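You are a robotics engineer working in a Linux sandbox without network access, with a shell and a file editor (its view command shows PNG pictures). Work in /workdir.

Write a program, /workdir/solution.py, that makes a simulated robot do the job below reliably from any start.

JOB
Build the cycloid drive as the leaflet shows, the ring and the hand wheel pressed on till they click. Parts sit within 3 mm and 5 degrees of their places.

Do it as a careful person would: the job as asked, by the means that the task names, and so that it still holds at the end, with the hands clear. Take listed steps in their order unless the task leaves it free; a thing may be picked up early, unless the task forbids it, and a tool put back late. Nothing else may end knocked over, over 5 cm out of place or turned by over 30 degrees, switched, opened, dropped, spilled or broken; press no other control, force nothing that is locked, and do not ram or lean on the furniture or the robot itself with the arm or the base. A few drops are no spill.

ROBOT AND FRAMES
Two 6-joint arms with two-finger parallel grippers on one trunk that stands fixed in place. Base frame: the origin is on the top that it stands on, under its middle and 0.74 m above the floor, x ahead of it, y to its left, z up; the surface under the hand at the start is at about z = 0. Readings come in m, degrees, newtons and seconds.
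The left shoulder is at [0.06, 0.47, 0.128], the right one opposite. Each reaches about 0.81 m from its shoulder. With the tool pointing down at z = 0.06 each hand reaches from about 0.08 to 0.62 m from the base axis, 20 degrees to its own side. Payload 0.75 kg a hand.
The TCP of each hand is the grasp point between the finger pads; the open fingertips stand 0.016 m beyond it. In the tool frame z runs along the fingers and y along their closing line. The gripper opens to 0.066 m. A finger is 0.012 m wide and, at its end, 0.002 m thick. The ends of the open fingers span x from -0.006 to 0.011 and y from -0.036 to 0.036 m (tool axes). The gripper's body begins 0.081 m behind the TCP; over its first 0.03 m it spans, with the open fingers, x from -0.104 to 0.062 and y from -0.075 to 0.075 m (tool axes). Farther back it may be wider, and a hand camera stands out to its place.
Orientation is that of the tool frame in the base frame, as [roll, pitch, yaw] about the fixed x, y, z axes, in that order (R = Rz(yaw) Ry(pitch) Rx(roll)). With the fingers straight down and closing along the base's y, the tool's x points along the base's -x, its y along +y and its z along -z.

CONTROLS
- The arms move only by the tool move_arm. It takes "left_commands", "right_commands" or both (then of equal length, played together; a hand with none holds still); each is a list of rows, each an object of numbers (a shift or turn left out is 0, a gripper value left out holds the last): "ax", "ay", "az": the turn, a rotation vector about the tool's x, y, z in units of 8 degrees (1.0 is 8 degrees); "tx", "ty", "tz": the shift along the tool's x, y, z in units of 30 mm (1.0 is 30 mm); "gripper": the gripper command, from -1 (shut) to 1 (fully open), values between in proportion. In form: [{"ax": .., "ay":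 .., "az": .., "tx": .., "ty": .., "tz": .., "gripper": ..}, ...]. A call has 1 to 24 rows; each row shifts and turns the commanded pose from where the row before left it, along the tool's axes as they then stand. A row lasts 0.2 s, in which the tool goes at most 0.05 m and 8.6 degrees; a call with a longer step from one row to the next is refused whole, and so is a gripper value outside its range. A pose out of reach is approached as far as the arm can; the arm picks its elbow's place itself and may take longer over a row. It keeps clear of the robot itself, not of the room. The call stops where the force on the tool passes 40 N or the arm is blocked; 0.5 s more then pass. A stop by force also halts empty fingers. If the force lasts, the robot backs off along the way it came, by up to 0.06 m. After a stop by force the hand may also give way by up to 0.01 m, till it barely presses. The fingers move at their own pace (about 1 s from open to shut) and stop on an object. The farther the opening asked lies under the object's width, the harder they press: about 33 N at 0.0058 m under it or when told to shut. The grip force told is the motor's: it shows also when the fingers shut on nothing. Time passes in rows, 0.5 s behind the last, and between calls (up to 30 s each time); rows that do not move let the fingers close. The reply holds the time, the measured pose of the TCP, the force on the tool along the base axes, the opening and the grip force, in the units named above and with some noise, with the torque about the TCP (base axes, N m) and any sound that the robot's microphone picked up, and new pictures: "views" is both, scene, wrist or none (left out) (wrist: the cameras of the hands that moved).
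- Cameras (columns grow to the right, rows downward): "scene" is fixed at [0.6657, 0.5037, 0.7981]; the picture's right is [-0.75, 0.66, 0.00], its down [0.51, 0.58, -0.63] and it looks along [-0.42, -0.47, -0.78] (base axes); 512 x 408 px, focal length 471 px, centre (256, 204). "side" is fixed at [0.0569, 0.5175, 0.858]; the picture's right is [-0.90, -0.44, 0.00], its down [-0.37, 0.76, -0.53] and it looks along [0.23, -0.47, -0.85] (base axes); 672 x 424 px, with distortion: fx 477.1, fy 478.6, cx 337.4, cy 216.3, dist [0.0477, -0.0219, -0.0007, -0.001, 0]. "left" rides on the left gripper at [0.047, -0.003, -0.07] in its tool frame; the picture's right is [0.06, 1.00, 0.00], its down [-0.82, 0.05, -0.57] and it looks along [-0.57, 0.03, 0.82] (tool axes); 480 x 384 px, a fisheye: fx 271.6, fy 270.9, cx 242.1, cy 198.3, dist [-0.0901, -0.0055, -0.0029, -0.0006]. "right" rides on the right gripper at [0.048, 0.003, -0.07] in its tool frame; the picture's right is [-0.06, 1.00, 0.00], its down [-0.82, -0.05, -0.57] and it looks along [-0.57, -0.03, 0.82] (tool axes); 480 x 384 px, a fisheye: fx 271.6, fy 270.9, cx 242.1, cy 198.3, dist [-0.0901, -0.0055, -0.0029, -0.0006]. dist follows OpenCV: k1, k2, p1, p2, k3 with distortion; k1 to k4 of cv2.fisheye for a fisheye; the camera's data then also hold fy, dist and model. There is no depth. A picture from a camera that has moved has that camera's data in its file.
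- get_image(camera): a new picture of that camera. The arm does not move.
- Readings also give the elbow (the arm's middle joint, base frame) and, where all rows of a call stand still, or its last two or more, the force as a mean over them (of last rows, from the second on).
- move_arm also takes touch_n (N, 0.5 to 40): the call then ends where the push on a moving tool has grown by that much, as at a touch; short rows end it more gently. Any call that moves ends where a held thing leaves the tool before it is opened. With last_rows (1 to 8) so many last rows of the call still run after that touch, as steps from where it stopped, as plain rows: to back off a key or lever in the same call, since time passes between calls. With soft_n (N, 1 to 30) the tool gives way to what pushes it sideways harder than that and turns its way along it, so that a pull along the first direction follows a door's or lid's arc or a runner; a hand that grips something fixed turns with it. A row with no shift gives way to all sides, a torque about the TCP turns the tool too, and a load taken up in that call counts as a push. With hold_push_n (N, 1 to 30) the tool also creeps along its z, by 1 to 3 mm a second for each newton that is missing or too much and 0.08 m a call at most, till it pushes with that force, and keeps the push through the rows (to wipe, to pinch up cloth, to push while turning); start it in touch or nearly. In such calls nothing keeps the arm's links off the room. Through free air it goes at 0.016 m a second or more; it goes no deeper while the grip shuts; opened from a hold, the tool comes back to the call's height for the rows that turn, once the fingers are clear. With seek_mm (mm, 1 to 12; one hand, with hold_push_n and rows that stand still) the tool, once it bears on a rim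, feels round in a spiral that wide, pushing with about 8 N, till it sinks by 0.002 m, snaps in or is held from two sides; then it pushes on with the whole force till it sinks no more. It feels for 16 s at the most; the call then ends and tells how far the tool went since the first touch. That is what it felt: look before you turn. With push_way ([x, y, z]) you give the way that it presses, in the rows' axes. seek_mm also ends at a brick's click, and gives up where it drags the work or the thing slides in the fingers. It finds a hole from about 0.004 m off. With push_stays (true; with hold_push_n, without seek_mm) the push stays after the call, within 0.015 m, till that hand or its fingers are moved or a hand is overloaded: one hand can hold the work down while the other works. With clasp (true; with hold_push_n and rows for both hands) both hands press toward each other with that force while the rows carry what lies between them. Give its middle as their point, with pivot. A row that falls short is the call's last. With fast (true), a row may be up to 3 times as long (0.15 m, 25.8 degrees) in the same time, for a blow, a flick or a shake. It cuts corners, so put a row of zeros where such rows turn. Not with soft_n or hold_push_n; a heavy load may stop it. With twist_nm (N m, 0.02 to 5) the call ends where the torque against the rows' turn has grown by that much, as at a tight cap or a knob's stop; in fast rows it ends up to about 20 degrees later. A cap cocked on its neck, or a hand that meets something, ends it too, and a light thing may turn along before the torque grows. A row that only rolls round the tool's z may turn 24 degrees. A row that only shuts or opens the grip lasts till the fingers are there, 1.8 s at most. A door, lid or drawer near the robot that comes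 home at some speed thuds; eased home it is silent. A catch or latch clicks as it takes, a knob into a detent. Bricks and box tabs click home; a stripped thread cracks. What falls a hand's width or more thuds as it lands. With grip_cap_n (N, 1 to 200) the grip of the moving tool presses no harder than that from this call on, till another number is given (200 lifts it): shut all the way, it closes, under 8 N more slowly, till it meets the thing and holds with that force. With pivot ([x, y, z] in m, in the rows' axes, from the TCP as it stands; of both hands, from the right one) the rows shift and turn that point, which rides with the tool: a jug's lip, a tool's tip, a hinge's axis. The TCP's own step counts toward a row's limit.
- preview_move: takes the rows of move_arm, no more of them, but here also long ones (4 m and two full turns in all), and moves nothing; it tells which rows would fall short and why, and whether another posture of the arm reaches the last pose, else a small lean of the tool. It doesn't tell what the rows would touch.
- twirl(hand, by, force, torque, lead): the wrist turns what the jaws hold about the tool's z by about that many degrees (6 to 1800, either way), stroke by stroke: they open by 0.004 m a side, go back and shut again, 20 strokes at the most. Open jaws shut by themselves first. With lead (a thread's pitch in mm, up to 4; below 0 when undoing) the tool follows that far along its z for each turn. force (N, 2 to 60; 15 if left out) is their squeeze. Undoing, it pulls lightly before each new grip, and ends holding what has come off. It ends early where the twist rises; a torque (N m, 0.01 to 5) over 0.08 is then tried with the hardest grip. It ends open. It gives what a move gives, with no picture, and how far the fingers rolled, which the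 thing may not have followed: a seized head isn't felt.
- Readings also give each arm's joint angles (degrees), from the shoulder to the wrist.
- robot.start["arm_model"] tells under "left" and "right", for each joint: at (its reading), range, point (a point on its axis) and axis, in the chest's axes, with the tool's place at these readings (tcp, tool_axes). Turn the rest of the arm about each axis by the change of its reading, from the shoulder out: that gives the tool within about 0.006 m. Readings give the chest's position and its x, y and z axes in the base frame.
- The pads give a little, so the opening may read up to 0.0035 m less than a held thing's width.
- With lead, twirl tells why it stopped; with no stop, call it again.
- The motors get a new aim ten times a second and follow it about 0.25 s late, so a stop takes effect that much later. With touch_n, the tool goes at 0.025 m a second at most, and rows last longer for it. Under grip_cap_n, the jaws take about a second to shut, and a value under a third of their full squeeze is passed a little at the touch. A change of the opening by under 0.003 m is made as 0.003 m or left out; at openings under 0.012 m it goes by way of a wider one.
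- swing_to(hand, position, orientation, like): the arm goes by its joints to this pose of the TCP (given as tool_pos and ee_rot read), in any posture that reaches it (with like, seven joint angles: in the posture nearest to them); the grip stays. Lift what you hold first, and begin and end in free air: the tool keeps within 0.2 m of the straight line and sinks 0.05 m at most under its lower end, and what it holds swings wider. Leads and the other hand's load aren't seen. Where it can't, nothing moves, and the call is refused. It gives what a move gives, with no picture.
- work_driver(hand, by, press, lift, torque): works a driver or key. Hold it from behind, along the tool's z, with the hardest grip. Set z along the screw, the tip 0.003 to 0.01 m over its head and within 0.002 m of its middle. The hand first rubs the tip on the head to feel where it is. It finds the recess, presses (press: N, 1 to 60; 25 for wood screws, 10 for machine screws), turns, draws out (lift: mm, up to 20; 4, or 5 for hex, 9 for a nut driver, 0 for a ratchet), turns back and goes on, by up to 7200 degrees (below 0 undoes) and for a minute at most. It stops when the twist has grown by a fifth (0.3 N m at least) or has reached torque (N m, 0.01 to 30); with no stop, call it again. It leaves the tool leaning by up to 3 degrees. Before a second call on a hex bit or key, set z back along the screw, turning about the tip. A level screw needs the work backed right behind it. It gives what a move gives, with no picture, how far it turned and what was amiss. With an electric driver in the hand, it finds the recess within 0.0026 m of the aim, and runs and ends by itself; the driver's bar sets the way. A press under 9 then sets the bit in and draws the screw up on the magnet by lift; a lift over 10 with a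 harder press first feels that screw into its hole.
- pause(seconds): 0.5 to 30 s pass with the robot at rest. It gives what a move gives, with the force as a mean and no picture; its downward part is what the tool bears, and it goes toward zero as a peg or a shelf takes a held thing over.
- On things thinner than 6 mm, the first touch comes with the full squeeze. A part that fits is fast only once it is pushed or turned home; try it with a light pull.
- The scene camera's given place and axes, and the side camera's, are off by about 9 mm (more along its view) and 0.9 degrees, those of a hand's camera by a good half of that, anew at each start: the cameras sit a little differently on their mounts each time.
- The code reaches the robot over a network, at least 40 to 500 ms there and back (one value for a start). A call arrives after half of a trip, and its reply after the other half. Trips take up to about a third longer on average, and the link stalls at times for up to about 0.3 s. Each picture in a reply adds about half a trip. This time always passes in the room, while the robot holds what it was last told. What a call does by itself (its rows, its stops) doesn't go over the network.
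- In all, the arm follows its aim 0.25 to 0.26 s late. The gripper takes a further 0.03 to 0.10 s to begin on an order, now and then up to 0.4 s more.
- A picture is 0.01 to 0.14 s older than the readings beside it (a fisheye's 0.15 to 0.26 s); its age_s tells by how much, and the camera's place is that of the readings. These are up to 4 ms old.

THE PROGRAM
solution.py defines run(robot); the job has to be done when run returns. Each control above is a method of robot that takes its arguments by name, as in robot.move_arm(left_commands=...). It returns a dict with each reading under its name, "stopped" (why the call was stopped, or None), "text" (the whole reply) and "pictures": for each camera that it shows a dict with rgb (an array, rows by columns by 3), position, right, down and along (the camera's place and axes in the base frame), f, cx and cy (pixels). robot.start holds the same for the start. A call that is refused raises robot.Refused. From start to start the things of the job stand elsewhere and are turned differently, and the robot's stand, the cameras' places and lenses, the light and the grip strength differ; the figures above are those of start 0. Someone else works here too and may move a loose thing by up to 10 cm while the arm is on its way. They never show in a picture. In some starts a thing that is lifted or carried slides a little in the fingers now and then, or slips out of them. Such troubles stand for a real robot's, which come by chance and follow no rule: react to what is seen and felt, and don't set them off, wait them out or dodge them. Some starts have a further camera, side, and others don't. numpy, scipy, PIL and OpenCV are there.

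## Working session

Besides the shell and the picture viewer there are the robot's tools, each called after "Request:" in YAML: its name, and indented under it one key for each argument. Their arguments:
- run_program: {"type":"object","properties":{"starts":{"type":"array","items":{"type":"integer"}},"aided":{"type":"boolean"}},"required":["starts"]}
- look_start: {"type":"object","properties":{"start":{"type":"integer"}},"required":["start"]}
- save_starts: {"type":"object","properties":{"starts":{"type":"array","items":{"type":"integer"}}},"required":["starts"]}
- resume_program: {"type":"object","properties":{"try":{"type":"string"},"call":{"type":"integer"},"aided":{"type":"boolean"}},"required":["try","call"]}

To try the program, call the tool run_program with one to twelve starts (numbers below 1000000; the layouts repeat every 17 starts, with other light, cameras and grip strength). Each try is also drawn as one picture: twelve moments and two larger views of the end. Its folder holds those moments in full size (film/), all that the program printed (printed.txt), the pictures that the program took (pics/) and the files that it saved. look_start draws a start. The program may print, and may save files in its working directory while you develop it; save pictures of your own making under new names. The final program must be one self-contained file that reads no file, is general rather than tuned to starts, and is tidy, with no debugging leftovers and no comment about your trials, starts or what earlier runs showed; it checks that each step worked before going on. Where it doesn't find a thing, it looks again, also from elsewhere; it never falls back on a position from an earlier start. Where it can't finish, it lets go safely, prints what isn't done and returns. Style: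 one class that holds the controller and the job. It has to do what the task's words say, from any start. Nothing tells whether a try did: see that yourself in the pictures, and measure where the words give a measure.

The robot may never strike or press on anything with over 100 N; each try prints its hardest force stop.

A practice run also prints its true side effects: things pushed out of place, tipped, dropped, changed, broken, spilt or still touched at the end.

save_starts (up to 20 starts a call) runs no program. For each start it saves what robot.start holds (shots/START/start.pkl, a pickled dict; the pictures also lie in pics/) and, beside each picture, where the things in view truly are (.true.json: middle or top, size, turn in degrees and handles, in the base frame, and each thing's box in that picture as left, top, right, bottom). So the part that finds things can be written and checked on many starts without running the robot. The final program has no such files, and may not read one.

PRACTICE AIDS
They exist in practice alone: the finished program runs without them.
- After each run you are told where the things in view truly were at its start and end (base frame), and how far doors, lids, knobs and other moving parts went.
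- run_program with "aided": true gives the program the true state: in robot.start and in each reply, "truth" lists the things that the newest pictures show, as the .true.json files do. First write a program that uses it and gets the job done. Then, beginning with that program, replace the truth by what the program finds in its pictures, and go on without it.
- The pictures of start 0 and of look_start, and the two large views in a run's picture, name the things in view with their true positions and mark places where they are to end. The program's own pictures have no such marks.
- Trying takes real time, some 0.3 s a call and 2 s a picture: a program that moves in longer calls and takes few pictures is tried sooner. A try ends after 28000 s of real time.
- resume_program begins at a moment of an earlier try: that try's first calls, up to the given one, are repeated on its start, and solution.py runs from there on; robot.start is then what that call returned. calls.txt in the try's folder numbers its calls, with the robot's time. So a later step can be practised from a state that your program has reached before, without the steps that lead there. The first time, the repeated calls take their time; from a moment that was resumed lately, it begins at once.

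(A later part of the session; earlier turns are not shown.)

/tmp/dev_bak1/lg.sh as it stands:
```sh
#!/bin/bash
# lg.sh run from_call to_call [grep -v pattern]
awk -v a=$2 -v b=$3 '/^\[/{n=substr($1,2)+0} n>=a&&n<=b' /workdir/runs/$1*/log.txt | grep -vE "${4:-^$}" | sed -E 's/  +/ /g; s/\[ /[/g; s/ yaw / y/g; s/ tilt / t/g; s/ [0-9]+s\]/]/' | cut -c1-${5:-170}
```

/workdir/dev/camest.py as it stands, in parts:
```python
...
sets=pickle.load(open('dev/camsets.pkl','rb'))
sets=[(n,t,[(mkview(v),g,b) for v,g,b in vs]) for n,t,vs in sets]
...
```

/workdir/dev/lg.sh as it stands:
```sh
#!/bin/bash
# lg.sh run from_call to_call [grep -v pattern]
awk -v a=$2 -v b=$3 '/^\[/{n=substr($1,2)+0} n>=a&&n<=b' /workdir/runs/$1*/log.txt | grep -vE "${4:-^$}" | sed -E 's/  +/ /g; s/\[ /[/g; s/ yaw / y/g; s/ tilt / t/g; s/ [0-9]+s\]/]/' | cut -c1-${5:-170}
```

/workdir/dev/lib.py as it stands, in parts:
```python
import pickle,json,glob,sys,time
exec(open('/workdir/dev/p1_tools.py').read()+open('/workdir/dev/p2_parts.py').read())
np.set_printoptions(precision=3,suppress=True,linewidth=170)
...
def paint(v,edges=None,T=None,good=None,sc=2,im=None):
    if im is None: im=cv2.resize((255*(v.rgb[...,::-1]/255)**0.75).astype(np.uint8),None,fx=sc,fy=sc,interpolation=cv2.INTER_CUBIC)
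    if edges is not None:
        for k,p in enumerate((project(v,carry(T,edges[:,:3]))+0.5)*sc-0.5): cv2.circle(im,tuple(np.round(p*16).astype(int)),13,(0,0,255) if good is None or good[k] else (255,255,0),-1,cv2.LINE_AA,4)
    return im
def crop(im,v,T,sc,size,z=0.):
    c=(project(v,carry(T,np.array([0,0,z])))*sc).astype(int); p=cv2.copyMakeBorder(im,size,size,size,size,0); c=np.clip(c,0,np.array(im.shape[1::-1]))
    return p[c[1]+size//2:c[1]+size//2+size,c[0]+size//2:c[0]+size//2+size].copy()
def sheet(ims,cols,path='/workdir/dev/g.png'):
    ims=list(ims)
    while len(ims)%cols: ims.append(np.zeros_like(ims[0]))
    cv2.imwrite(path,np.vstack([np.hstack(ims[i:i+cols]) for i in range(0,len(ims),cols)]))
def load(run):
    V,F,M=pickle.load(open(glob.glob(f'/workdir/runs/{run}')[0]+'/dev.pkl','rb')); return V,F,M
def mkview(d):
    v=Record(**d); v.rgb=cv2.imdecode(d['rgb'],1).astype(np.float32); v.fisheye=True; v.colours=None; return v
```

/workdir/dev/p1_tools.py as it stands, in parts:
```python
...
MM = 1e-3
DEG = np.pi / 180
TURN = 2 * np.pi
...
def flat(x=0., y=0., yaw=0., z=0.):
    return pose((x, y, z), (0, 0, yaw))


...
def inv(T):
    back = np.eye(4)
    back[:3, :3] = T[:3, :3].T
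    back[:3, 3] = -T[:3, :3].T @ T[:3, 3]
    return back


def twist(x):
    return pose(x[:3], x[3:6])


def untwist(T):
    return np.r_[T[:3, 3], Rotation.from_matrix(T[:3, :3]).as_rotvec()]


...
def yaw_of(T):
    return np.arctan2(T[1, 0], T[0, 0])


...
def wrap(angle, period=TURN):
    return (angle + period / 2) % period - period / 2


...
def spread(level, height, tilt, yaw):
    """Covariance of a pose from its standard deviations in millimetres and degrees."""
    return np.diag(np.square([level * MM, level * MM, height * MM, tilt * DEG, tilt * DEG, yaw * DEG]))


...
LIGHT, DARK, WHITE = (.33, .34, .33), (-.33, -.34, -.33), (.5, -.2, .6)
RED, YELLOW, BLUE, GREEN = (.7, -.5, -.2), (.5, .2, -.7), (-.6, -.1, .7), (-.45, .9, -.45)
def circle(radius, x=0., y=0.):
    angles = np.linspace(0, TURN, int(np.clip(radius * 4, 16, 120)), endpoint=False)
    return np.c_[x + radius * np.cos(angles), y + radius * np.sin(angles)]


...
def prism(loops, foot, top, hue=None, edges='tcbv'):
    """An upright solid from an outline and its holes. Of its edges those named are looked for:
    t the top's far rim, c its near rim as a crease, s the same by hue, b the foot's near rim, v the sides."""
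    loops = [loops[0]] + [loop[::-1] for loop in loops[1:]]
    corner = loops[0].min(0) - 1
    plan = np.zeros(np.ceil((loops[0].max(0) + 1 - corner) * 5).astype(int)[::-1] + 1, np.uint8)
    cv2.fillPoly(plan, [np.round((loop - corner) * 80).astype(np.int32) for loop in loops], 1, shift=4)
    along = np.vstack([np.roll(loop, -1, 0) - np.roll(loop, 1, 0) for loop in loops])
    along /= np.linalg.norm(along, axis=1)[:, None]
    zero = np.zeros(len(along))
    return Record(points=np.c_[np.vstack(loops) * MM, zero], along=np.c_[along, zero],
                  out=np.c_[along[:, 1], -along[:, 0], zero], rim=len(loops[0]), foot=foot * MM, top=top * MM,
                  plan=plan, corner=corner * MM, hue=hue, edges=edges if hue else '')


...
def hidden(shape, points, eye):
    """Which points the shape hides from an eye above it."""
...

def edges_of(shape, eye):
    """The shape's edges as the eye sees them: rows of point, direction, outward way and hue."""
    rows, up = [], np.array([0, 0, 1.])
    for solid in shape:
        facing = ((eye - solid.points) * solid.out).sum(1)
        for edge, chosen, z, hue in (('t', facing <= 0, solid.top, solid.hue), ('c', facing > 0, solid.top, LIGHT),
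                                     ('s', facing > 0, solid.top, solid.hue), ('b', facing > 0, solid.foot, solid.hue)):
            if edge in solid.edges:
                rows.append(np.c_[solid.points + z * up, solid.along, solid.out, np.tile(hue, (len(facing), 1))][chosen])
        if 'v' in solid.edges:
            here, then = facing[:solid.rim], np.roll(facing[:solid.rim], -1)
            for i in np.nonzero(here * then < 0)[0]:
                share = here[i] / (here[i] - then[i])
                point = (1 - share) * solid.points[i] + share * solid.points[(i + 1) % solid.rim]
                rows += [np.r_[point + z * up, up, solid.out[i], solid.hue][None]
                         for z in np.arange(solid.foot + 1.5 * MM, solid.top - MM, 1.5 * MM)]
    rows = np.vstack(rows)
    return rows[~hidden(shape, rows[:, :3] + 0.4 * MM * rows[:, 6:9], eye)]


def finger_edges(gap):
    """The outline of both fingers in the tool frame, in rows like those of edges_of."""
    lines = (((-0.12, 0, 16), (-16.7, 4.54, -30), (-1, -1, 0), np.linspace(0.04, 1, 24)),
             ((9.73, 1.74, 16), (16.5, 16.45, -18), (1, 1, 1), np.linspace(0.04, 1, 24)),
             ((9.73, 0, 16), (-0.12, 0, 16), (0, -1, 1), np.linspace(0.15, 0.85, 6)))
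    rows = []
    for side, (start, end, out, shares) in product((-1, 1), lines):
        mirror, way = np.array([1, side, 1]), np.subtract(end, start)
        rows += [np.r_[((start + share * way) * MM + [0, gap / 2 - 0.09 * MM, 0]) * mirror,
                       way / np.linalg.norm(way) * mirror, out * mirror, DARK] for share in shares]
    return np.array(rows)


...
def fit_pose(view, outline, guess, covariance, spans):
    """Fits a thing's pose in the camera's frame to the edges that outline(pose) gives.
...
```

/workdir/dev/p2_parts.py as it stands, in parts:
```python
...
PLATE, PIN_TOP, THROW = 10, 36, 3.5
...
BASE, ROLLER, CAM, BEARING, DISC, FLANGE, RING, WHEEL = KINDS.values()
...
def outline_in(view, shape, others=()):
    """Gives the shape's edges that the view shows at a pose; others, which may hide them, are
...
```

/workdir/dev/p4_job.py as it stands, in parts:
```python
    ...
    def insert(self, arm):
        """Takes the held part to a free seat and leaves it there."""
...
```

```bash
cd /workdir; for s in 105 107 111; do echo == $s; n=$(grep STOPPED runs/018_start$s/log.txt | head -1 | awk '{print $2}'); dev/lg.sh 018_start$s $((n-14)) $((n+75)) "CHECK|acc base|settle|^  File|^    |TEXT.*stopped|Traceback|raise|~~|\^\^" 150 | grep -vE "^ (File|self|return|try|ok|plan|h=|if|part)" | head -32; done
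```

```text
== 105
[289] fit#79 acc roller v72 0.91/47 d [-0.35 -0.23 0.92 0.01 0. 0. ] [-4. 78. 0.9] y0.0 t0.0 TRUE [0. 77. 0.] y-74.0 t0
[292] fit#80 acc roller v73 0.70/47 d [-0.08 -0.13 0.13 -0.01 -0. 1.73] [-4.1 78. 0.1] y1.7 t0.0 TRUE [0. 77. 0.] y-74.0 t0
[294] lower hand push 5: [-0.64 0.57 -4.58] F [0.8, -0.3, 0.6] 
[297] fit#81 acc roller v74 0.74/47 d [-0.07 -0.32 0.01 0.01 -0. 2.58] [-4.1 77.7 0. ] y4.3 t0.0 TRUE [0. 77. 0.] y-74.0 t0
[299] fit#82 held roller v75 0.72/53 d [-0.01 0.18 0.52 0.3 -0.05 0. ] [-4. 78. 0.5] y0.0 t0.3 TRUE [0. 77. 0.] y-74.0 t0
[300] picked True 0.0148
 STOPPED 301 stopped in row 9 (left hand): the held thing left the tool; the commanded pose is now the measured one
[301] TROUBLE outes[int(np.argmax(rooms))], gap=gap)
<run_path>.Trouble: the left arm was stopped: stopped in row 9 (left hand): the held thing left the tool; the commanded pose is now the measured one

[348] left off [-1.48 0.37 -0.08 2.7 -0.59 -2.39] sag [-0.49 -0.36 0.95 0.88 2.29 2.09] mount [-1.63 3.5 -3.82 -0.45 0.3 0.01] lead [-0.01 0.06 -0.03 
[348] right off [-0.49 0.25 -0.27 -0.31 2.9 0.25] sag [0.01 -1.08 -0.36 -2.16 2.74 2.15] mount [0. -3.65 -1.44 -0.1 0.05 0.13] lead [-0. 0.03 0.07 0.0
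[348] leaflet [481.7 -2. 0. ] y-0.8 t0.0 base [359.5 25.6 0. ] y150.4 t0.0
[348] loose roller(180,-1,0) cam(159,-319,0) bearing(152,89,0) disc(321,-176,9) flange(333,-281,0) ring(399,240,9) wheel(125,-84,0)
[348] PICK roller left cost 1.0 [180.4 -1.3 0. ] y0.0 t0.0 lean 7 to [404. 23. 10.]
[353] fit#83 acc roller v90 1.00/47 d [-0.92 -0.36 0.54 -0.02 -0.01 0. ] [179.9 -1.1 0.5] y0.0 t0.0 TRUE [184. -1. 0.] y-56.0 t0
[357] fit#84 acc roller v91 0.89/47 d [-0.21 -0.4 -0.04 0.02 0. -2.64] [179.8 -1.5 -0. ] y-2.6 t0.0 TRUE [184. -1. 0.] y-56.0 t0
[358] lower hand push 5: [-0.24 0.86 -6.43] F [0.0, 1.2, -0.6] 
[363] fit#85 acc roller v92 0.83/47 d [-0.27 -0.31 -0.21 0.03 -0.01 0.38] [179.6 -1.6 -0.2] y-2.2 t0.0 TRUE [184. -1. 0.] y-56.0 t0
[365] fit#86 held roller v93 0.72/58 d [0.11 0.32 0.14 -0.03 -0.77 0. ] [179.8 -2.1 0. ] y0.0 t0.8 TRUE [184. -2. 0.] y-56.0 t0
[366] picked True 0.0148
[369] fit#87 held roller v94 0.62/58 d [-0.07 -0.23 0.22 0.19 0.66 0. ] [406.7 20.2 47.7] y100.5 t0.7 TRUE [410. 23. 48.] y44.0 t1
[371] fit#89 held roller v95 0.66/58 d [-0.06 -0.01 0.29 0.16 0.04 0. ] [404.6 21.5 40.5] y100.2 t0.8 TRUE [408. 24. 40.] y44.0 t0
[375] lower roller push 5: [0.28 -0.01 -2.2 ] F [-2.4, 2.1, -0.2] 
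== 107
[134] fit#28 acc roller v39 1.00/47 d [0.56 -0.37 0.15 0.01 0.01 0. ] [213.6 228.1 0.1] y0.0 t0.0 TRUE [205. 231. 0.] y-78.0 t0
[137] fit#29 acc roller v40 0.83/47 d [-0.12 -0.11 0.07 0. 0. -2.34] [213.5 228. 0.1] y-2.3 t0.0 TRUE [205. 231. 0.] y-78.0 t0
[139] lower hand push 5: [0.28 -0.8 -5.72] F [-0.2, 0.7, -0.6] 
[141] fit#30 acc roller v41 0.79/47 d [0.02 -0.05 -0.03 0. 0.03 0.07] [213.5 228.1 -0. ] y-2.3 t0.0 TRUE [205. 231. 0.] y-78.0 t0
[143] fit#31 held roller v42 0.55/53 d [-0.07 -0.05 0.19 0.35 0.15 0. ] [213.4 228. 0.2] y0.0 t0.4 TRUE [205. 231. 0.] y-78.0 t0
[144] picked True 0.0146
 STOPPED 145 stopped in row 6 (left hand): the held thing left the tool; the commanded pose is now the measured one
[145] TROUBLE outes[int(np.argmax(rooms))], gap=gap)
<run_path>.Trouble: the left arm was stopped: stopped in row 6 (left hand): the held thing left the tool; the commanded pose is now the measured one

[148] PICK roller left cost 0.5 [334.5 61. 0. ] y0.0 t0.0 lean 0 to [232. 99. 10.]
[151] fit#32 acc roller v43 1.00/47 d [-0.41 0.88 1.02 0.03 0.07 -0. ] [335.1 60.9 1. ] y0.0 t0.1 TRUE [329. 66. 0.] y170.0 t0
[151] fit#33 acc roller v43 1.00/47 d [0.74 -0.52 0.1 -0.03 0.07 -0. ] [218.2 -48.5 0. ] y0.0 t0.1 TRUE [215. -43. 0.] y95.0 t0
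[151] fit#34 acc roller v43 0.98/47 d [-0.48 -0.46 0.62 -0. -0. 0. ] [373.5 92.6 0.5] y-0.0 t0.0 TRUE [367. 98. 0.] y84.0 t0
[154] fit#35 acc roller v44 0.94/47 d [0.14 -0.25 0.36 0.01 0.04 5.95] [335. 60.6 0.4] y5.9 t0.0 TRUE [329. 66. 0.] y170.0 t0
[156] lower hand push 5: [2.36 -0.08 -5.08] F [1.6, -3.3, -0.3] 
[159] fit#36 acc roller v45 0.79/47 d [-0.12 -0.24 0.46 -0.02 0.03 4.2 ] [334.8 60.4 0.5] y10.1 t0.0 TRUE [329. 66. 0.] y170.0 t0
[161] fit#37 held roller v46 0.83/52 d [0.03 -0. 0.53 -0.27 1.2 -0. ] [335. 59.9 0.9] y0.0 t1.3 TRUE [329. 65. 0.] y170.0 t0
[162] picked True 0.0146
[165] fit#38 held roller v47 0.87/53 d [0.17 0.06 0.35 0.06 -0.04 0. ] [233.6 96.7 49.4] y-14.5 t0.3 TRUE [227. 101. 49.] y156.0 t1
[167] fit#40 held roller v48 0.89/53 d [0.05 -0.01 0.1 -0.05 0.02 -0. ] [232.6 98.9 40.9] y-14.0 t0.5 TRUE [225. 103. 40.] y156.0 t2
[173] lower roller push 5: [0.44 -0.4 -4.99] F [-0.4, -0.2, -0.5] 
[176] lower roller push 3: [0.73 -0.29 0.7 ] F [-2.6, 3.6, 7.1] 
[180] fit#43 insp roller v49 0.84/37 d [0.09 -0.29 0.95 0.07 0.23 -0. ] [232.7 99.1 10.6] y-14.1 t0.3 TRUE [226. 103. 10.] y156.0 t0
[180] INSPECT roller [0.1 -0.3 0.9] y0.0 t0.2
[180] DONE roller False TRUE [226. 103. 10.] y156.0 t0 cam TRUE [22. -104. 0.] y168.0 t0 base TRUE [223. 58. 0.] y86.0 t0
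[180] PICK roller left cost 0.4 [373.5 92.6 0.5] y0.0 t0.0 lean 0 to [246. 13. 10.]
[186] fit#44 acc roller v51 1.00/47 d [0. 0.3 -0.05 -0.02 0.01 -0. ] [324.5 13.9 -0. ] y-0.0 t0.0 TRUE [319. 19. 0.] y83.0 t0
[186] picked False 0.0653
[186] PICK roller left cost 0.5 [218.2 -48.5 -0. ] y0.0 t0.1 lean 0 to [246. 13. 10.]
[189] fit#45 acc roller v52 0.96/47 d [-1.15 -0.89 0.78 0.02 -0.02 -0. ] [220.6 -47.4 0.8] y-0.0 t0.0 TRUE [215. -43. 0.] y95.0 t0
[192] fit#46 acc roller v53 0.77/47 d [0.01 0.79 0.31 -0.04 0. -10.35] [220.6 -46.4 0.3] y-10.4 t0.0 TRUE [215. -43. 0.] y95.0 t0
== 111
[368] fit#101 acc bearing v89 1.00/104 d [-0.13 0.05 0.34 0.03 -0.07 0. ] [349.3 -159.2 0.3] y-0.0 t0.1 TRUE [349. -156. 0.] y41.0 t0
[371] fit#102 acc bearing v90 1.00/104 d [0.19 0.13 0.09 0.03 -0.03 1. ] [349.5 -159. 0.1] y1.0 t0.0 TRUE [349. -156. 0.] y41.0 t0
[373] lower hand push 5: [-0. -0.38 -4.79] F [-0.8, 0.6, -0.2] 
[376] fit#103 acc bearing v91 0.99/104 d [-0.05 -0.13 0.11 0.05 -0.04 -1.82] [349.4 -159.3 0.1] y-0.8 t0.1 TRUE [349. -156. 0.] y41.0 t0
[378] fit#104 held bearing v92 1.00/104 d [0.02 0.01 0.02 0.63 -0.38 0. ] [349.2 -159.2 0.1] y-0.0 t0.8 TRUE [349. -156. 0.] y41.0 t0
[379] picked True 0.0308
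 STOPPED 380 stopped in row 5 (right hand): the held thing left the tool; the commanded pose is now the measured one
 TEXT 380 heard: thud
[380] TROUBLE tes[int(np.argmax(rooms))], gap=gap)
<run_path>.Trouble: the right arm was stopped: stopped in row 5 (right hand): the held thing left the tool; the commanded pose is now the measured one

[429] left off [0.15 -0.03 0.5 -1.74 -1.49 -0.03] sag [-0.55 -1.5 1.42 -0.34 2.36 3.18] mount [2.57 -0.4 8.42 -0.05 -0.1 -0.2 ] lead [0. 0.04 0.13 -0.
[429] right off [-0.3 0.03 0.19 -0.49 0.69 -2.27] sag [-0.5 -0.58 0.23 0.57 3.03 2.27] mount [3.77 -1.22 -3.41 -0.25 -0.66 -0.05] lead [-0.03 0.01 0.0
[429] leaflet [486.9 -158. 0. ] y-0.8 t0.0 base [199.8 -42.1 0. ] y-81.4 t0.0
[429] loose bearing(346,-161,0) disc(313,-260,9) flange(150,-196,0) ring(468,160,9) wheel(248,-441,0)
[429] PICK bearing right cost 0.4 [346.3 -160.8 0. ] y-0.0 t0.0 lean 0 to [200. -46. 10.]
[432] fit#105 acc bearing v107 1.00/104 d [0.19 0.09 -0.01 0.07 -0.01 -0. ] [345.9 -161.2 -0. ] y-0.0 t0.1 TRUE [346. -158. 0.] y45.0 t0
[435] fit#106 acc bearing v108 1.00/104 d [0.04 -0.14 0.21 0.04 -0.02 3.68] [346. -161.3 0.2] y3.7 t0.0 TRUE [346. -158. 0.] y45.0 t0
[437] lower hand push 5: [-0.7 -0.09 -8.37] F [-0.3, -1.4, -1.6] 
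[442] fit#107 acc bearing v109 0.99/104 d [0.01 -0.22 0.03 0.05 -0.05 4.37] [346. -161.5 0. ] y8.1 t0.1 TRUE [346. -158. 0.] y45.0 t0
[444] fit#108 held bearing v110 1.00/104 d [0.04 0.17 0.34 0.59 -0.28 -0. ] [346.3 -161.3 0.5] y-0.0 t0.7 TRUE [346. -158. 0.] y45.0 t0
[445] picked True 0.0308
[448] fit#109 held bearing v111 1.00/104 d [0.11 0.07 -0.15 0.29 -0.18 -0. ] [199.4 -46.7 62.5] y18.6 t0.0 TRUE [198. -45. 63.] y63.0 t1
[450] fit#111 held bearing v112 1.00/104 d [0.04 -0.02 -0.03 -0.2 -0.12 -0. ] [200.3 -44.1 55.2] y18.7 t0.1 TRUE [199. -42. 55.] y63.0 t1
[451] lower bearing push 5: [1.4 0.07 -5.74] F [0.1, 2.1, -0.9] 
[455] fit#113 held bearing v113 0.80/104 d [0.04 0.1 -0.09 1.01 -0.28 0. ] [199.9 -46.8 24.6] y18.9 t0.8 TRUE [198. -45. 25.] y63.0 t1
```

```bash
cd /workdir; python3 - <<'E'
import re
p='dev/p1_tools.py'; s=open(p).read()
s=s.replace('''    t the top's far rim, c its near rim as a crease, s the same by hue, b the foot's near rim, v the sides."""''','''    t the top's far rim, c its near rim as a crease, s the same by hue, b the foot's near rim, v the sides;
    with o, only where no other solid of the shape lies behind them."""''')
old=s[s.index("def edges_of(shape, eye):"):s.index("def finger_edges")]
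new='''def edges_of(shape, eye):
    """The shape's edges as the eye sees them: rows of point, direction, outward way and hue."""
    rows, up = [], np.array([0, 0, 1.])
    for solid in shape:
        facing = ((eye - solid.points) * solid.out).sum(1)
        own = [np.zeros((0, 12))]
        for edge, chosen, z, hue in (('t', facing <= 0, solid.top, solid.hue), ('c', facing > 0, solid.top, LIGHT),
                                     ('s', facing > 0, solid.top, solid.hue), ('b', facing > 0, solid.foot, solid.hue)):
            if edge in solid.edges:
                own.append(np.c_[solid.points + z * up, solid.along, solid.out, np.tile(hue, (len(facing), 1))][chosen])
        if 'v' in solid.edges:
            here, then = facing[:solid.rim], np.roll(facing[:solid.rim], -1)
            for i in np.nonzero(here * then < 0)[0]:
                share = here[i] / (here[i] - then[i])
                point = (1 - share) * solid.points[i] + share * solid.points[(i + 1) % solid.rim]
                own += [np.r_[point + z * up, up, solid.out[i], solid.hue][None]
                        for z in np.arange(solid.foot + 1.5 * MM, solid.top - MM, 1.5 * MM)]
        own = np.vstack(own)
        if 'o' in solid.edges:
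            beside = own[:, :3] + 0.3 * MM * own[:, 6:9]
            beyond = beside + (beside - eye) * (beside[:, 2:] + MM) / np.maximum(eye[2] - beside[:, 2:], 1e-3)
            near = ((eye - own[:, :3]) * own[:, 6:9]).sum(1) > 5 * MM
            own = own[near | ~hidden([other for other in shape if other is not solid], beyond, eye)]
        rows.append(own)
    rows = np.vstack(rows)
    return rows[~hidden(shape, rows[:, :3] + 0.4 * MM * rows[:, 6:9], eye)]


'''
s=s.replace(old,new); open(p,'w').write(s)
E
cat > dev/camtab.py <<'E'
import sys; sys.path.insert(0,'dev')
from lib import *
data=[]
for run in sorted(glob.glob('runs/018_start*')):
    V,F,M=load(run[5:]); n=0
    for f in F:
        if f['name']=='cam' and f['tag'] in('acc','held'):
            n+=1
            if n>10: break
            d=V[f['view']]; t=[t for t in d['truth'] if t['name']=='eccentric cam']; b=[t for t in d['truth'] if t['name']=='drive base']
            if t: data.append((run[-3:],f['tag'],mkview(d),f['T'],t[0]['yaw']))
def trial(shape,verbose=False):
    out={'acc':[],'held':[]}
    for run,tag,v,T,yaw in data:
        W=v.T@T; G=T@flat(yaw=wrap(yaw*DEG-yaw_of(W))+4*DEG)
        fit=fit_pose(v,outline_in(v,shape),G,spread(3,.7,.4 if tag=='acc' else .8,20),(9,6,4,3,2,2))
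        eye=inv(T)[:3,3]
        out[tag].append((int(run),np.arctan2(np.hypot(*eye[:2]),eye[2])/DEG,fit.share if fit else 0,wrap(yaw_of(v.T@fit.T)-yaw*DEG)/DEG if fit else 99))
    for tag,r in out.items():
        r=np.array(r); ok=r[:,1]>9
        print('  ',tag,len(r),'share %.2f min %.2f'%(r[:,2].mean(),r[:,2].min()),'rms(all) %.1f rms(>9deg) %.1f mean %.1f max %.1f'%(np.sqrt((r[:,3]**2).mean()),np.sqrt((r[ok,3]**2).mean()),r[ok,3].mean(),abs(r[ok,3]).max()))
        if verbose: print(' '.join('%d:%.0f/%.2f/%.0f'%tuple(x) for x in r))
if __name__=='__main__':
  for name,shape in [('old',CAM.shape)]+[(f'{e} r{r} foot{z}',[prism([circle(r, THROW)], z, 10, RED, 'tbv'), prism([circle(6)], 10, 41.2, RED, e)]) for e,r,z in [('tvo',9.55,.5),('tvso',9.55,.5),('tvso',9.8,.8),('tvso',9.3,.5),('tso',9.55,.5)]]:
    print(name); trial(shape)
E
python3 dev/camtab.py
```

```text
old
   acc 62 share 0.72 min 0.17 rms(all) 16.8 rms(>9deg) 10.4 mean 1.0 max 32.1
   held 32 share 0.86 min 0.66 rms(all) 4.7 rms(>9deg) 4.7 mean 1.5 max 13.6
tvo r9.55 foot0.5
   acc 62 share 0.93 min 0.68 rms(all) 4.5 rms(>9deg) 4.8 mean 0.5 max 13.1
   held 32 share 0.89 min 0.74 rms(all) 4.5 rms(>9deg) 4.6 mean 1.3 max 13.6
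tvso r9.55 foot0.5
   acc 62 share 0.91 min 0.66 rms(all) 5.0 rms(>9deg) 4.8 mean 0.5 max 12.3
   held 32 share 0.82 min 0.56 rms(all) 4.2 rms(>9deg) 4.3 mean 1.2 max 12.8
tvso r9.8 foot0.8
   acc 62 share 0.91 min 0.69 rms(all) 5.5 rms(>9deg) 5.2 mean 0.7 max 13.9
   held 32 share 0.83 min 0.55 rms(all) 6.7 rms(>9deg) 6.8 mean 1.9 max 26.5
tvso r9.3 foot0.5
   acc 62 share 0.87 min 0.56 rms(all) 7.3 rms(>9deg) 5.6 mean 0.9 max 14.6
   held 32 share 0.78 min 0.47 rms(all) 3.4 rms(>9deg) 3.5 mean 2.5 max 11.3
tso r9.55 foot0.5
   acc 62 share 0.93 min 0.69 rms(all) 5.2 rms(>9deg) 5.0 mean 0.7 max 12.4
   held 32 share 0.83 min 0.58 rms(all) 4.2 rms(>9deg) 4.2 mean 1.9 max 11.1
```

```bash
cd /workdir; cat > dev/camest2.py <<'E'
import sys; sys.path.insert(0,'dev')
from camest import *
def one(v,g,shape,cov):
    fit=fit_pose(v,outline_in(v,shape),g,cov,(6,4,3,2,2))
    return (yaw_of(inv(g)@fit.T)/DEG,fit.share)
for name,hue,r,e,cov in [('a',RED,9.88,'tvo',spread(1.5,.2,.05,20)),('s',RED,9.88,'tvso',spread(1.5,.2,.05,20)),('h',(.8,-.4,-.4),9.88,'tvo',spread(1.5,.2,.05,20)),('hs',(.8,-.4,-.4),9.88,'tvso',spread(1.5,.2,.05,20)),('z',RED,9.88,'tvo',spread(1.5,1,.05,20))]:
    shape=[prism([circle(r,THROW)],9,10,hue,'ts'),prism([circle(6)],10,41.2,hue,e)]
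    E=np.full((len(sets),4),np.nan); S=[]
    for i,(n,t,vs) in enumerate(sets):
        for v,g,B in vs:
            eye=inv(B)[:3,3]; k=int(round(np.arctan2(-eye[1],-eye[0])/(TURN/4)))%4
            y,s=one(v,g,shape,cov); E[i,k]=y-t; S.append(s)
    f=lambda e:'%.1f(%.1f)'%(np.sqrt(np.nanmean(e**2)),np.nanmax(abs(e)))
    print(name,'share %.2f %.2f'%(np.mean(S),min(S)),'views',[f(E[:,k]) for k in range(4)],'02',f(np.nanmean(E[:,[0,2]],1)),'022',f(np.nanmean(E[:,[0,2,2]],1)),'all',f(np.nanmean(E,1)),'w',f(np.nanmean(E[:,[0,0,1,2,2,2,3]],1)),np.nanmean(E,0))
E
python3 dev/camest2.py
```

```text
a share 0.88 0.67 views ['2.4(5.0)', '7.0(13.1)', '1.8(5.1)', '8.7(16.0)'] 02 1.9(5.0) 022 1.8(5.0) all 2.0(5.5) w 1.8(5.3) [-0.261  5.562 -0.153 -7.864]
s share 0.86 0.69 views ['2.5(5.1)', '6.4(10.9)', '1.8(5.3)', '7.2(14.8)'] 02 2.0(5.2) 022 1.9(5.2) all 1.8(4.2) w 1.7(4.6) [-0.192  5.267 -0.17  -6.311]
h share 0.84 0.60 views ['2.6(6.0)', '8.2(14.3)', '1.9(5.2)', '10.5(19.7)'] 02 2.0(5.0) 022 1.9(5.1) all 2.7(6.0) w 2.2(5.6) [-0.357  4.614 -0.363 -9.107]
hs share 0.81 0.64 views ['2.6(5.1)', '6.1(10.6)', '1.9(5.1)', '6.1(11.0)'] 02 2.0(5.1) 022 1.9(5.1) all 1.6(4.3) w 1.6(4.4) [-0.308  4.83  -0.317 -5.469]
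z share 0.89 0.67 views ['2.4(5.0)', '7.3(13.6)', '1.8(5.2)', '8.8(15.4)'] 02 1.9(5.1) 022 1.8(5.1) all 2.0(5.7) w 1.9(5.4) [-0.237  5.828 -0.169 -8.055]
```

```bash
cd /workdir; cat > dev/camest2.py <<'E'
import sys; sys.path.insert(0,'dev')
from camest import *
def one(v,g,shape,cov,k):
    W=v.T@g; Wf=flat(*W[:2,3],yaw_of(W),W[2,3]); g=g@twist(k*untwist(inv(W)@Wf))
    fit=fit_pose(v,outline_in(v,shape),g,cov,(6,4,3,2,2))
    return (yaw_of(inv(g)@fit.T)/DEG,fit.share)
H=(.8,-.4,-.4)
for name,hue,r,e,k0,top in [('hs',H,9.88,'tvso',0,41.2),('hs k1',H,9.88,'tvso',1,41.2),('hs k.5',H,9.88,'tvso',.5,41.2),('s k1',RED,9.88,'tvso',1,41.2),('a k1',RED,9.88,'tvo',1,41.2),('s top',RED,9.88,'tvso',1,40.2),('s top',RED,9.88,'tvso',1,42)]:
    shape=[prism([circle(r,THROW)],9,10,hue,'ts'),prism([circle(6)],10,top,hue,e)]; cov=spread(1.5,.2,.05,20)
    E=np.full((len(sets),4),np.nan); S=[]
    for i,(n,t,vs) in enumerate(sets):
        for v,g,B in vs:
            eye=inv(B)[:3,3]; k=int(round(np.arctan2(-eye[1],-eye[0])/(TURN/4)))%4
            y,s=one(v,g,shape,cov,k0); E[i,k]=y-t; S.append(s)
    f=lambda e:'%.1f(%.1f)'%(np.sqrt(np.nanmean(e**2)),np.nanmax(abs(e)))
    print(name,'share %.2f %.2f'%(np.mean(S),min(S)),'views',[f(E[:,k]) for k in range(4)],'02',f(np.nanmean(E[:,[0,2]],1)),'022',f(np.nanmean(E[:,[0,2,2]],1)),'all',f(np.nanmean(E,1)),'w',f(np.nanmean(E[:,[0,0,1,2,2,2,3]],1)),np.nanmean(E,0))
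    print('   ',' '.join('%4.1f'%x for x in np.nanmean(E[:,[0,2]],1)))
E
python3 dev/camest2.py
```

```text
hs share 0.81 0.64 views ['2.6(5.1)', '6.1(10.6)', '1.9(5.1)', '6.1(11.0)'] 02 2.0(5.1) 022 1.9(5.1) all 1.6(4.3) w 1.6(4.4) [-0.308  4.83  -0.317 -5.469]
    -2.0 -2.1 -3.4 -0.3 -1.3 -0.2  0.8 -0.0  1.1 -5.1 -2.2 -3.0  2.5  1.8  0.8  0.9  0.5  1.4  2.0  0.3
hs k1 share 0.83 0.63 views ['2.5(5.5)', '5.7(10.5)', '1.9(5.3)', '7.0(15.0)'] 02 1.8(5.4) 022 1.7(5.4) all 1.8(3.8) w 1.6(4.5) [-0.638  4.095 -0.443 -5.876]
    -1.6 -1.6 -3.0 -0.1 -1.8 -0.1 -0.6 -0.4  0.9 -5.4 -2.8  0.2  1.8  0.9  0.8  0.6  0.7  1.8  0.1 -0.9
hs k.5 share 0.82 0.64 views ['2.5(5.1)', '5.9(10.4)', '1.8(5.2)', '6.7(13.7)'] 02 1.9(5.1) 022 1.7(5.2) all 1.7(3.7) w 1.6(4.4) [-0.463  4.428 -0.349 -5.75 ]
    -1.8 -1.7 -3.3 -0.1 -1.6 -0.1  0.1 -0.3  1.0 -5.1 -2.5 -1.7  2.2  1.5  0.8  0.8  0.7  1.5  1.2 -0.4
s k1 share 0.88 0.69 views ['2.3(5.3)', '5.7(10.4)', '1.9(5.3)', '7.1(14.9)'] 02 1.7(5.3) 022 1.7(5.3) all 1.9(4.0) w 1.6(4.5) [-0.484  4.465 -0.274 -6.12 ]
    -0.7 -1.0 -1.9  0.2 -1.5 -0.3 -0.5 -0.6  0.7 -5.3 -3.1  0.3  1.3  0.8  1.2  1.1  1.5  2.0  0.3 -1.4
a k1 share 0.89 0.68 views ['2.3(5.3)', '6.5(12.7)', '1.9(5.3)', '8.8(17.0)'] 02 1.7(5.3) 022 1.7(5.3) all 2.1(5.6) w 1.8(5.5) [-0.515  4.879 -0.283 -7.924]
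    -1.3 -1.0 -1.2  0.4 -1.2 -0.5 -0.4 -0.6  0.8 -5.3 -3.3  0.3  1.2  1.4 -0.1  0.8  1.4  2.0 -0.0 -1.1
s top share 0.87 0.68 views ['2.9(6.8)', '3.6(8.0)', '1.7(4.9)', '4.0(10.3)'] 02 2.0(5.9) 022 1.8(5.5) all 2.0(4.4) w 1.8(4.9) [-0.658 -0.546 -0.254  0.003]
    -1.8 -0.7 -2.6 -0.2 -2.0 -1.1 -0.8 -0.5  0.8 -5.9 -2.9 -0.5  1.5  1.0  1.7  1.7  1.7  1.5  0.8 -1.1
s top share 0.83 0.64 views ['2.2(4.7)', '8.6(13.1)', '2.1(5.6)', '11.8(20.8)'] 02 1.7(5.2) 022 1.7(5.3) all 2.5(6.6) w 1.9(4.6) [ -0.652   7.912  -0.38  -10.981]
    -1.3 -1.3 -1.8  0.2 -1.5 -0.3 -0.6 -0.3  0.7 -5.2 -3.1  0.6  0.8  0.8  0.1  0.6  1.0  2.1  0.2 -1.4
```

```bash
cd /workdir; cat > /tmp/camv.py <<'E'
import sys; sys.path.insert(0,'dev')
from camest import *
ims=[]
shape=[prism([circle(9.88,THROW)],9,10,RED,'ts'),prism([circle(6)],10,41.2,RED,'tvso')]
for i in (9,17):
    n,t,vs=sets[i]
    for v,g,B in (vs[0],vs[2]):
        fit=fit_pose(v,outline_in(v,shape),g,spread(1.5,.2,.05,20),(6,4,3,2,2)); sc=7
        for e in (None,fit.edges):
            ims.append(cv2.rotate(crop(paint(v,e,fit.T,fit.good,sc=sc),v,g,sc,480,0.025),cv2.ROTATE_180))
sheet(ims[0::2]+ims[1::2],4)
E
python3 /tmp/camv.py
```

```text
(no output)
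```

View /workdir/dev/g.png

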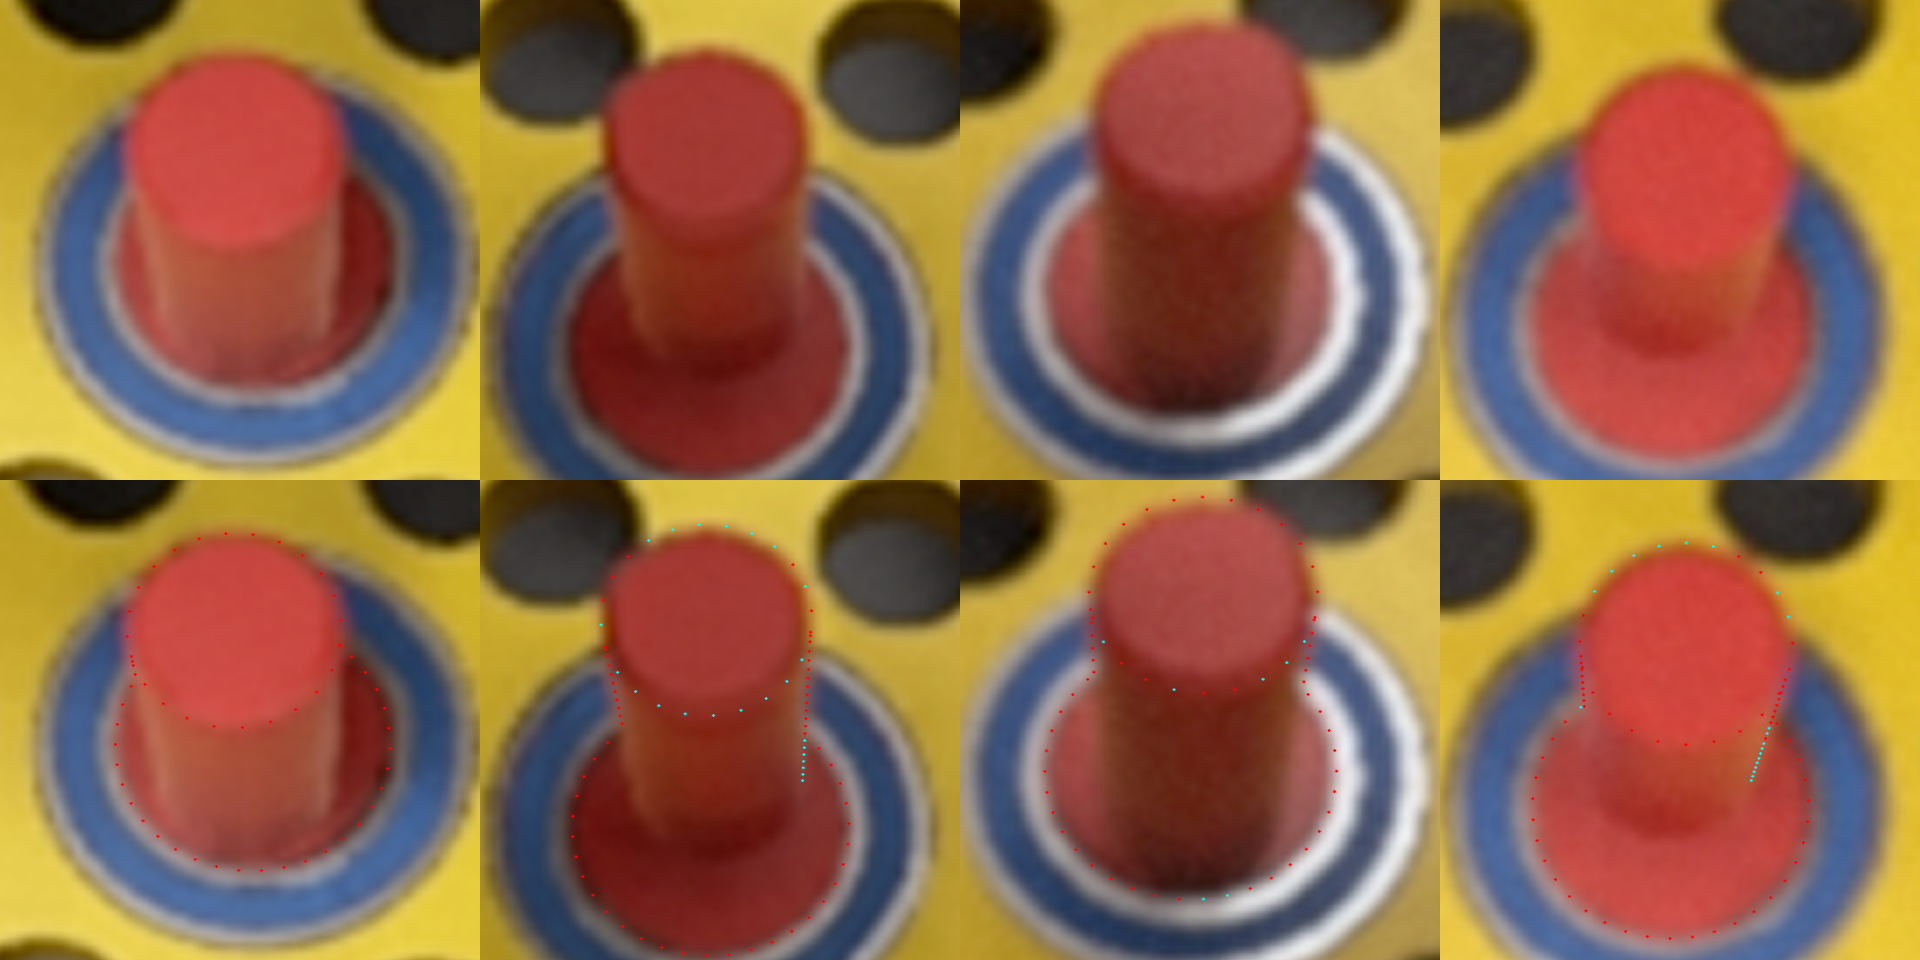

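```bash
cd /workdir; cat > dev/camest2.py <<'E'
import sys; sys.path.insert(0,'dev')
from camest import *
def one(v,g,shape,cov,k):
    W=v.T@g; Wf=flat(*W[:2,3],yaw_of(W),W[2,3]); g=g@twist(k*untwist(inv(W)@Wf))
    fit=fit_pose(v,outline_in(v,shape),g,cov,(5,4,3,2,2))
    return (yaw_of(inv(g)@fit.T)/DEG,fit.share)
N=(.61,-1,.39)
for name,h1,h2,r,e,top in [('RR',RED,RED,9.88,'tvso',40.6),('NR',N,RED,9.7,'tvso',40.6),('NN',N,N,9.7,'tvso',40.6),('NN9.5',N,N,9.5,'tvso',40.6),('GG',(1,-1,0),(1,-1,0),9.8,'tvso',40.6),('dark',(0,-.5,-.5),RED,9.7,'tvso',40.6),('RB',(.7,0,-.7),RED,10,'tvso',40.6),('mix',(.35,-.5,-.35),RED,9.8,'tvso',40.6),('mix2',(.5,-.6,-.2),RED,9.8,'tvso',40.6)]:
    shape=[prism([circle(r,THROW)],9,10,h1,'ts'),prism([circle(6)],10,top,h2,e)]; cov=spread(1.5,.2,.05,20)
    E=np.full((len(sets),4),np.nan); S=[]
    for i,(n,t,vs) in enumerate(sets):
        for v,g,B in vs:
            eye=inv(B)[:3,3]; k=int(round(np.arctan2(-eye[1],-eye[0])/(TURN/4)))%4
            y,s=one(v,g,shape,cov,.5); E[i,k]=y-t; S.append(s)
    f=lambda e:'%.1f(%.1f)'%(np.sqrt(np.nanmean(e**2)),np.nanmax(abs(e)))
    print(name,'share %.2f %.2f'%(np.mean(S),min(S)),'views',[f(E[:,k]) for k in range(4)],'02',f(np.nanmean(E[:,[0,2]],1)),'all',f(np.nanmean(E,1)),'w',f(np.nanmean(E[:,[0,0,1,2,2,2,3]],1)),np.nanmean(E,0))
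    print('   ',' '.join('%4.1f'%x for x in np.nanmean(E[:,[0,2]],1)))
E
python3 dev/camest2.py
```

```text
RR share 0.87 0.69 views ['2.7(6.2)', '4.2(8.1)', '1.6(4.8)', '4.5(11.5)'] 02 1.9(5.5) all 1.7(4.1) w 1.6(4.6) [-0.437  2.181 -0.179 -2.686]
    -1.7 -1.0 -2.7 -0.4 -1.3 -0.6 -0.0 -0.5  0.7 -5.5 -2.9 -1.9  1.8  1.4  1.6  1.8  1.5  1.3  1.5 -0.2
NR share 0.88 0.67 views ['2.7(6.5)', '3.5(6.9)', '1.7(4.6)', '3.9(11.3)'] 02 2.0(5.6) all 2.0(4.6) w 1.9(4.9) [-0.197  0.65   0.08  -1.36 ]
    -0.7  0.0 -0.9  0.2 -0.8 -0.5 -0.6 -1.5  0.3 -5.6 -2.7  2.5  0.7  1.0  2.4  2.9  2.6  1.3  0.9 -1.5
NN share 0.89 0.70 views ['2.5(5.6)', '2.4(5.7)', '1.5(3.0)', '2.1(4.6)'] 02 1.9(4.3) all 1.6(3.7) w 1.6(3.8) [-0.102 -0.449  0.256  0.35 ]
    -0.2 -0.3 -0.8 -0.4 -0.3 -0.4 -1.1 -1.1  0.9 -4.3 -2.5  3.9  0.5  0.6  1.4  2.9  2.2  2.5  1.2 -1.4
NN9.5 share 0.85 0.65 views ['3.2(7.5)', '3.6(5.9)', '1.4(2.5)', '3.3(5.1)'] 02 2.0(4.4) all 1.6(4.1) w 1.6(4.2) [ 0.036 -2.75   0.222  2.304]
    -0.3 -0.6 -1.1 -1.3 -0.2 -2.5 -1.4  0.3  1.6 -3.4 -1.1  4.4  0.9  0.1  2.1  4.2  2.0  2.1  0.5 -1.4
GG share 0.91 0.73 views ['2.6(6.1)', '3.1(5.8)', '1.5(4.7)', '2.9(7.7)'] 02 1.8(5.4) all 1.5(4.2) w 1.5(4.6) [-0.18   1.149 -0.049 -1.666]
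    -1.2 -0.9 -1.4 -0.5 -1.3 -0.4 -0.5 -0.7  0.8 -5.4 -2.7  0.1  1.5  1.2  1.9  2.4  2.0  1.9  1.5 -0.6
dark share 0.80 0.60 views ['6.7(15.3)', '6.0(11.2)', '4.1(8.7)', '7.8(14.1)'] 02 5.3(11.0) all 4.5(9.2) w 4.6(9.4) [ 0.762 -3.905  0.681  4.297]
    -1.0  2.8 -0.6  4.6  0.0 -0.8 -1.0 -2.0  2.5 -10.5 -6.7  9.1 -4.5  1.8  4.0  8.7 11.0  3.5  2.1 -4.5
RB share 0.82 0.55 views ['3.4(7.8)', '4.7(8.7)', '2.4(4.8)', '5.5(12.1)'] 02 2.5(5.9) all 1.4(3.6) w 1.7(4.1) [-0.48   2.849 -0.788 -3.505]
    -3.8 -5.9 -4.9 -1.6 -2.3 -1.3 -0.1  0.6  1.5 -2.3 -0.8 -0.7  4.8  1.4  0.2 -0.2 -1.4  1.5  1.3  1.5
mix share 0.85 0.70 views ['4.5(11.1)', '5.2(10.5)', '3.6(8.0)', '6.2(12.3)'] 02 4.0(9.6) all 3.8(7.3) w 3.8(8.1) [-0.087 -1.89   0.613  2.208]
    -1.3  2.0 -0.9  2.5  0.0  0.2 -0.3 -1.8  1.8 -9.6 -6.4  6.8 -2.7  2.5  1.4  5.4  7.5  2.9  1.9 -3.5
mix2 share 0.86 0.69 views ['3.7(10.2)', '4.8(10.2)', '3.2(6.9)', '5.2(12.2)'] 02 3.2(8.5) all 3.3(6.9) w 3.2(7.3) [-0.553 -1.33   0.554  1.253]
    -1.2  1.2 -1.0  1.8 -0.0  0.9 -0.5 -2.0  1.2 -8.5 -5.8 -0.4 -2.1  2.5  1.8  4.5  6.0  2.5  1.6 -3.0
```

```bash
cd /workdir; cat > /tmp/t.py <<'E'
import sys; sys.path.insert(0,'dev')
from camtab import *
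N=(.61,-1,.39)
for name,shape in [(f'{h} {e} r{r} foot{z} top{top}',[prism([circle(r, THROW)], z, 10, h, 'tbv'), prism([circle(6)], 10, top, h, e)]) for h,e,r,z,top in [(N,'tvo',9.55,.5,41.2),(N,'tvso',9.55,.5,40.6),(N,'tvso',9.7,.5,40.6),(N,'tvo',9.7,.5,40.6),(N,'tvso',9.7,1.5,40.6),(RED,'tvo',9.55,.5,40.6),(RED,'tvo',9.7,1.5,40.6)]]:
    print(name); trial(shape)
E
python3 /tmp/t.py
```

```text
(0.61, -1, 0.39) tvo r9.55 foot0.5 top41.2
   acc 62 share 0.93 min 0.68 rms(all) 4.3 rms(>9deg) 4.7 mean 0.4 max 12.5
   held 32 share 0.90 min 0.67 rms(all) 4.7 rms(>9deg) 4.9 mean 1.2 max 14.3
(0.61, -1, 0.39) tvso r9.55 foot0.5 top40.6
   acc 62 share 0.91 min 0.69 rms(all) 4.4 rms(>9deg) 3.4 mean 1.3 max 9.0
   held 32 share 0.84 min 0.56 rms(all) 3.6 rms(>9deg) 3.7 mean 2.0 max 12.5
(0.61, -1, 0.39) tvso r9.7 foot0.5 top40.6
   acc 62 share 0.92 min 0.73 rms(all) 4.9 rms(>9deg) 4.0 mean 1.3 max 12.2
   held 32 share 0.85 min 0.60 rms(all) 4.5 rms(>9deg) 4.6 mean 1.5 max 17.9
(0.61, -1, 0.39) tvo r9.7 foot0.5 top40.6
   acc 62 share 0.93 min 0.70 rms(all) 5.6 rms(>9deg) 6.4 mean 2.4 max 32.1
   held 32 share 0.92 min 0.71 rms(all) 4.3 rms(>9deg) 4.5 mean 1.5 max 17.9
(0.61, -1, 0.39) tvso r9.7 foot1.5 top40.6
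   acc 62 share 0.92 min 0.73 rms(all) 4.8 rms(>9deg) 3.7 mean 1.7 max 8.3
   held 32 share 0.86 min 0.67 rms(all) 4.2 rms(>9deg) 4.3 mean 2.3 max 16.5
(0.7, -0.5, -0.2) tvo r9.55 foot0.5 top40.6
   acc 62 share 0.93 min 0.69 rms(all) 3.6 rms(>9deg) 3.6 mean 1.3 max 9.9
   held 32 share 0.90 min 0.60 rms(all) 3.7 rms(>9deg) 3.8 mean 2.2 max 12.9
(0.7, -0.5, -0.2) tvo r9.7 foot1.5 top40.6
   acc 62 share 0.94 min 0.70 rms(all) 5.9 rms(>9deg) 6.6 mean 2.9 max 33.1
   held 32 share 0.91 min 0.74 rms(all) 4.2 rms(>9deg) 4.3 mean 2.5 max 17.0
```

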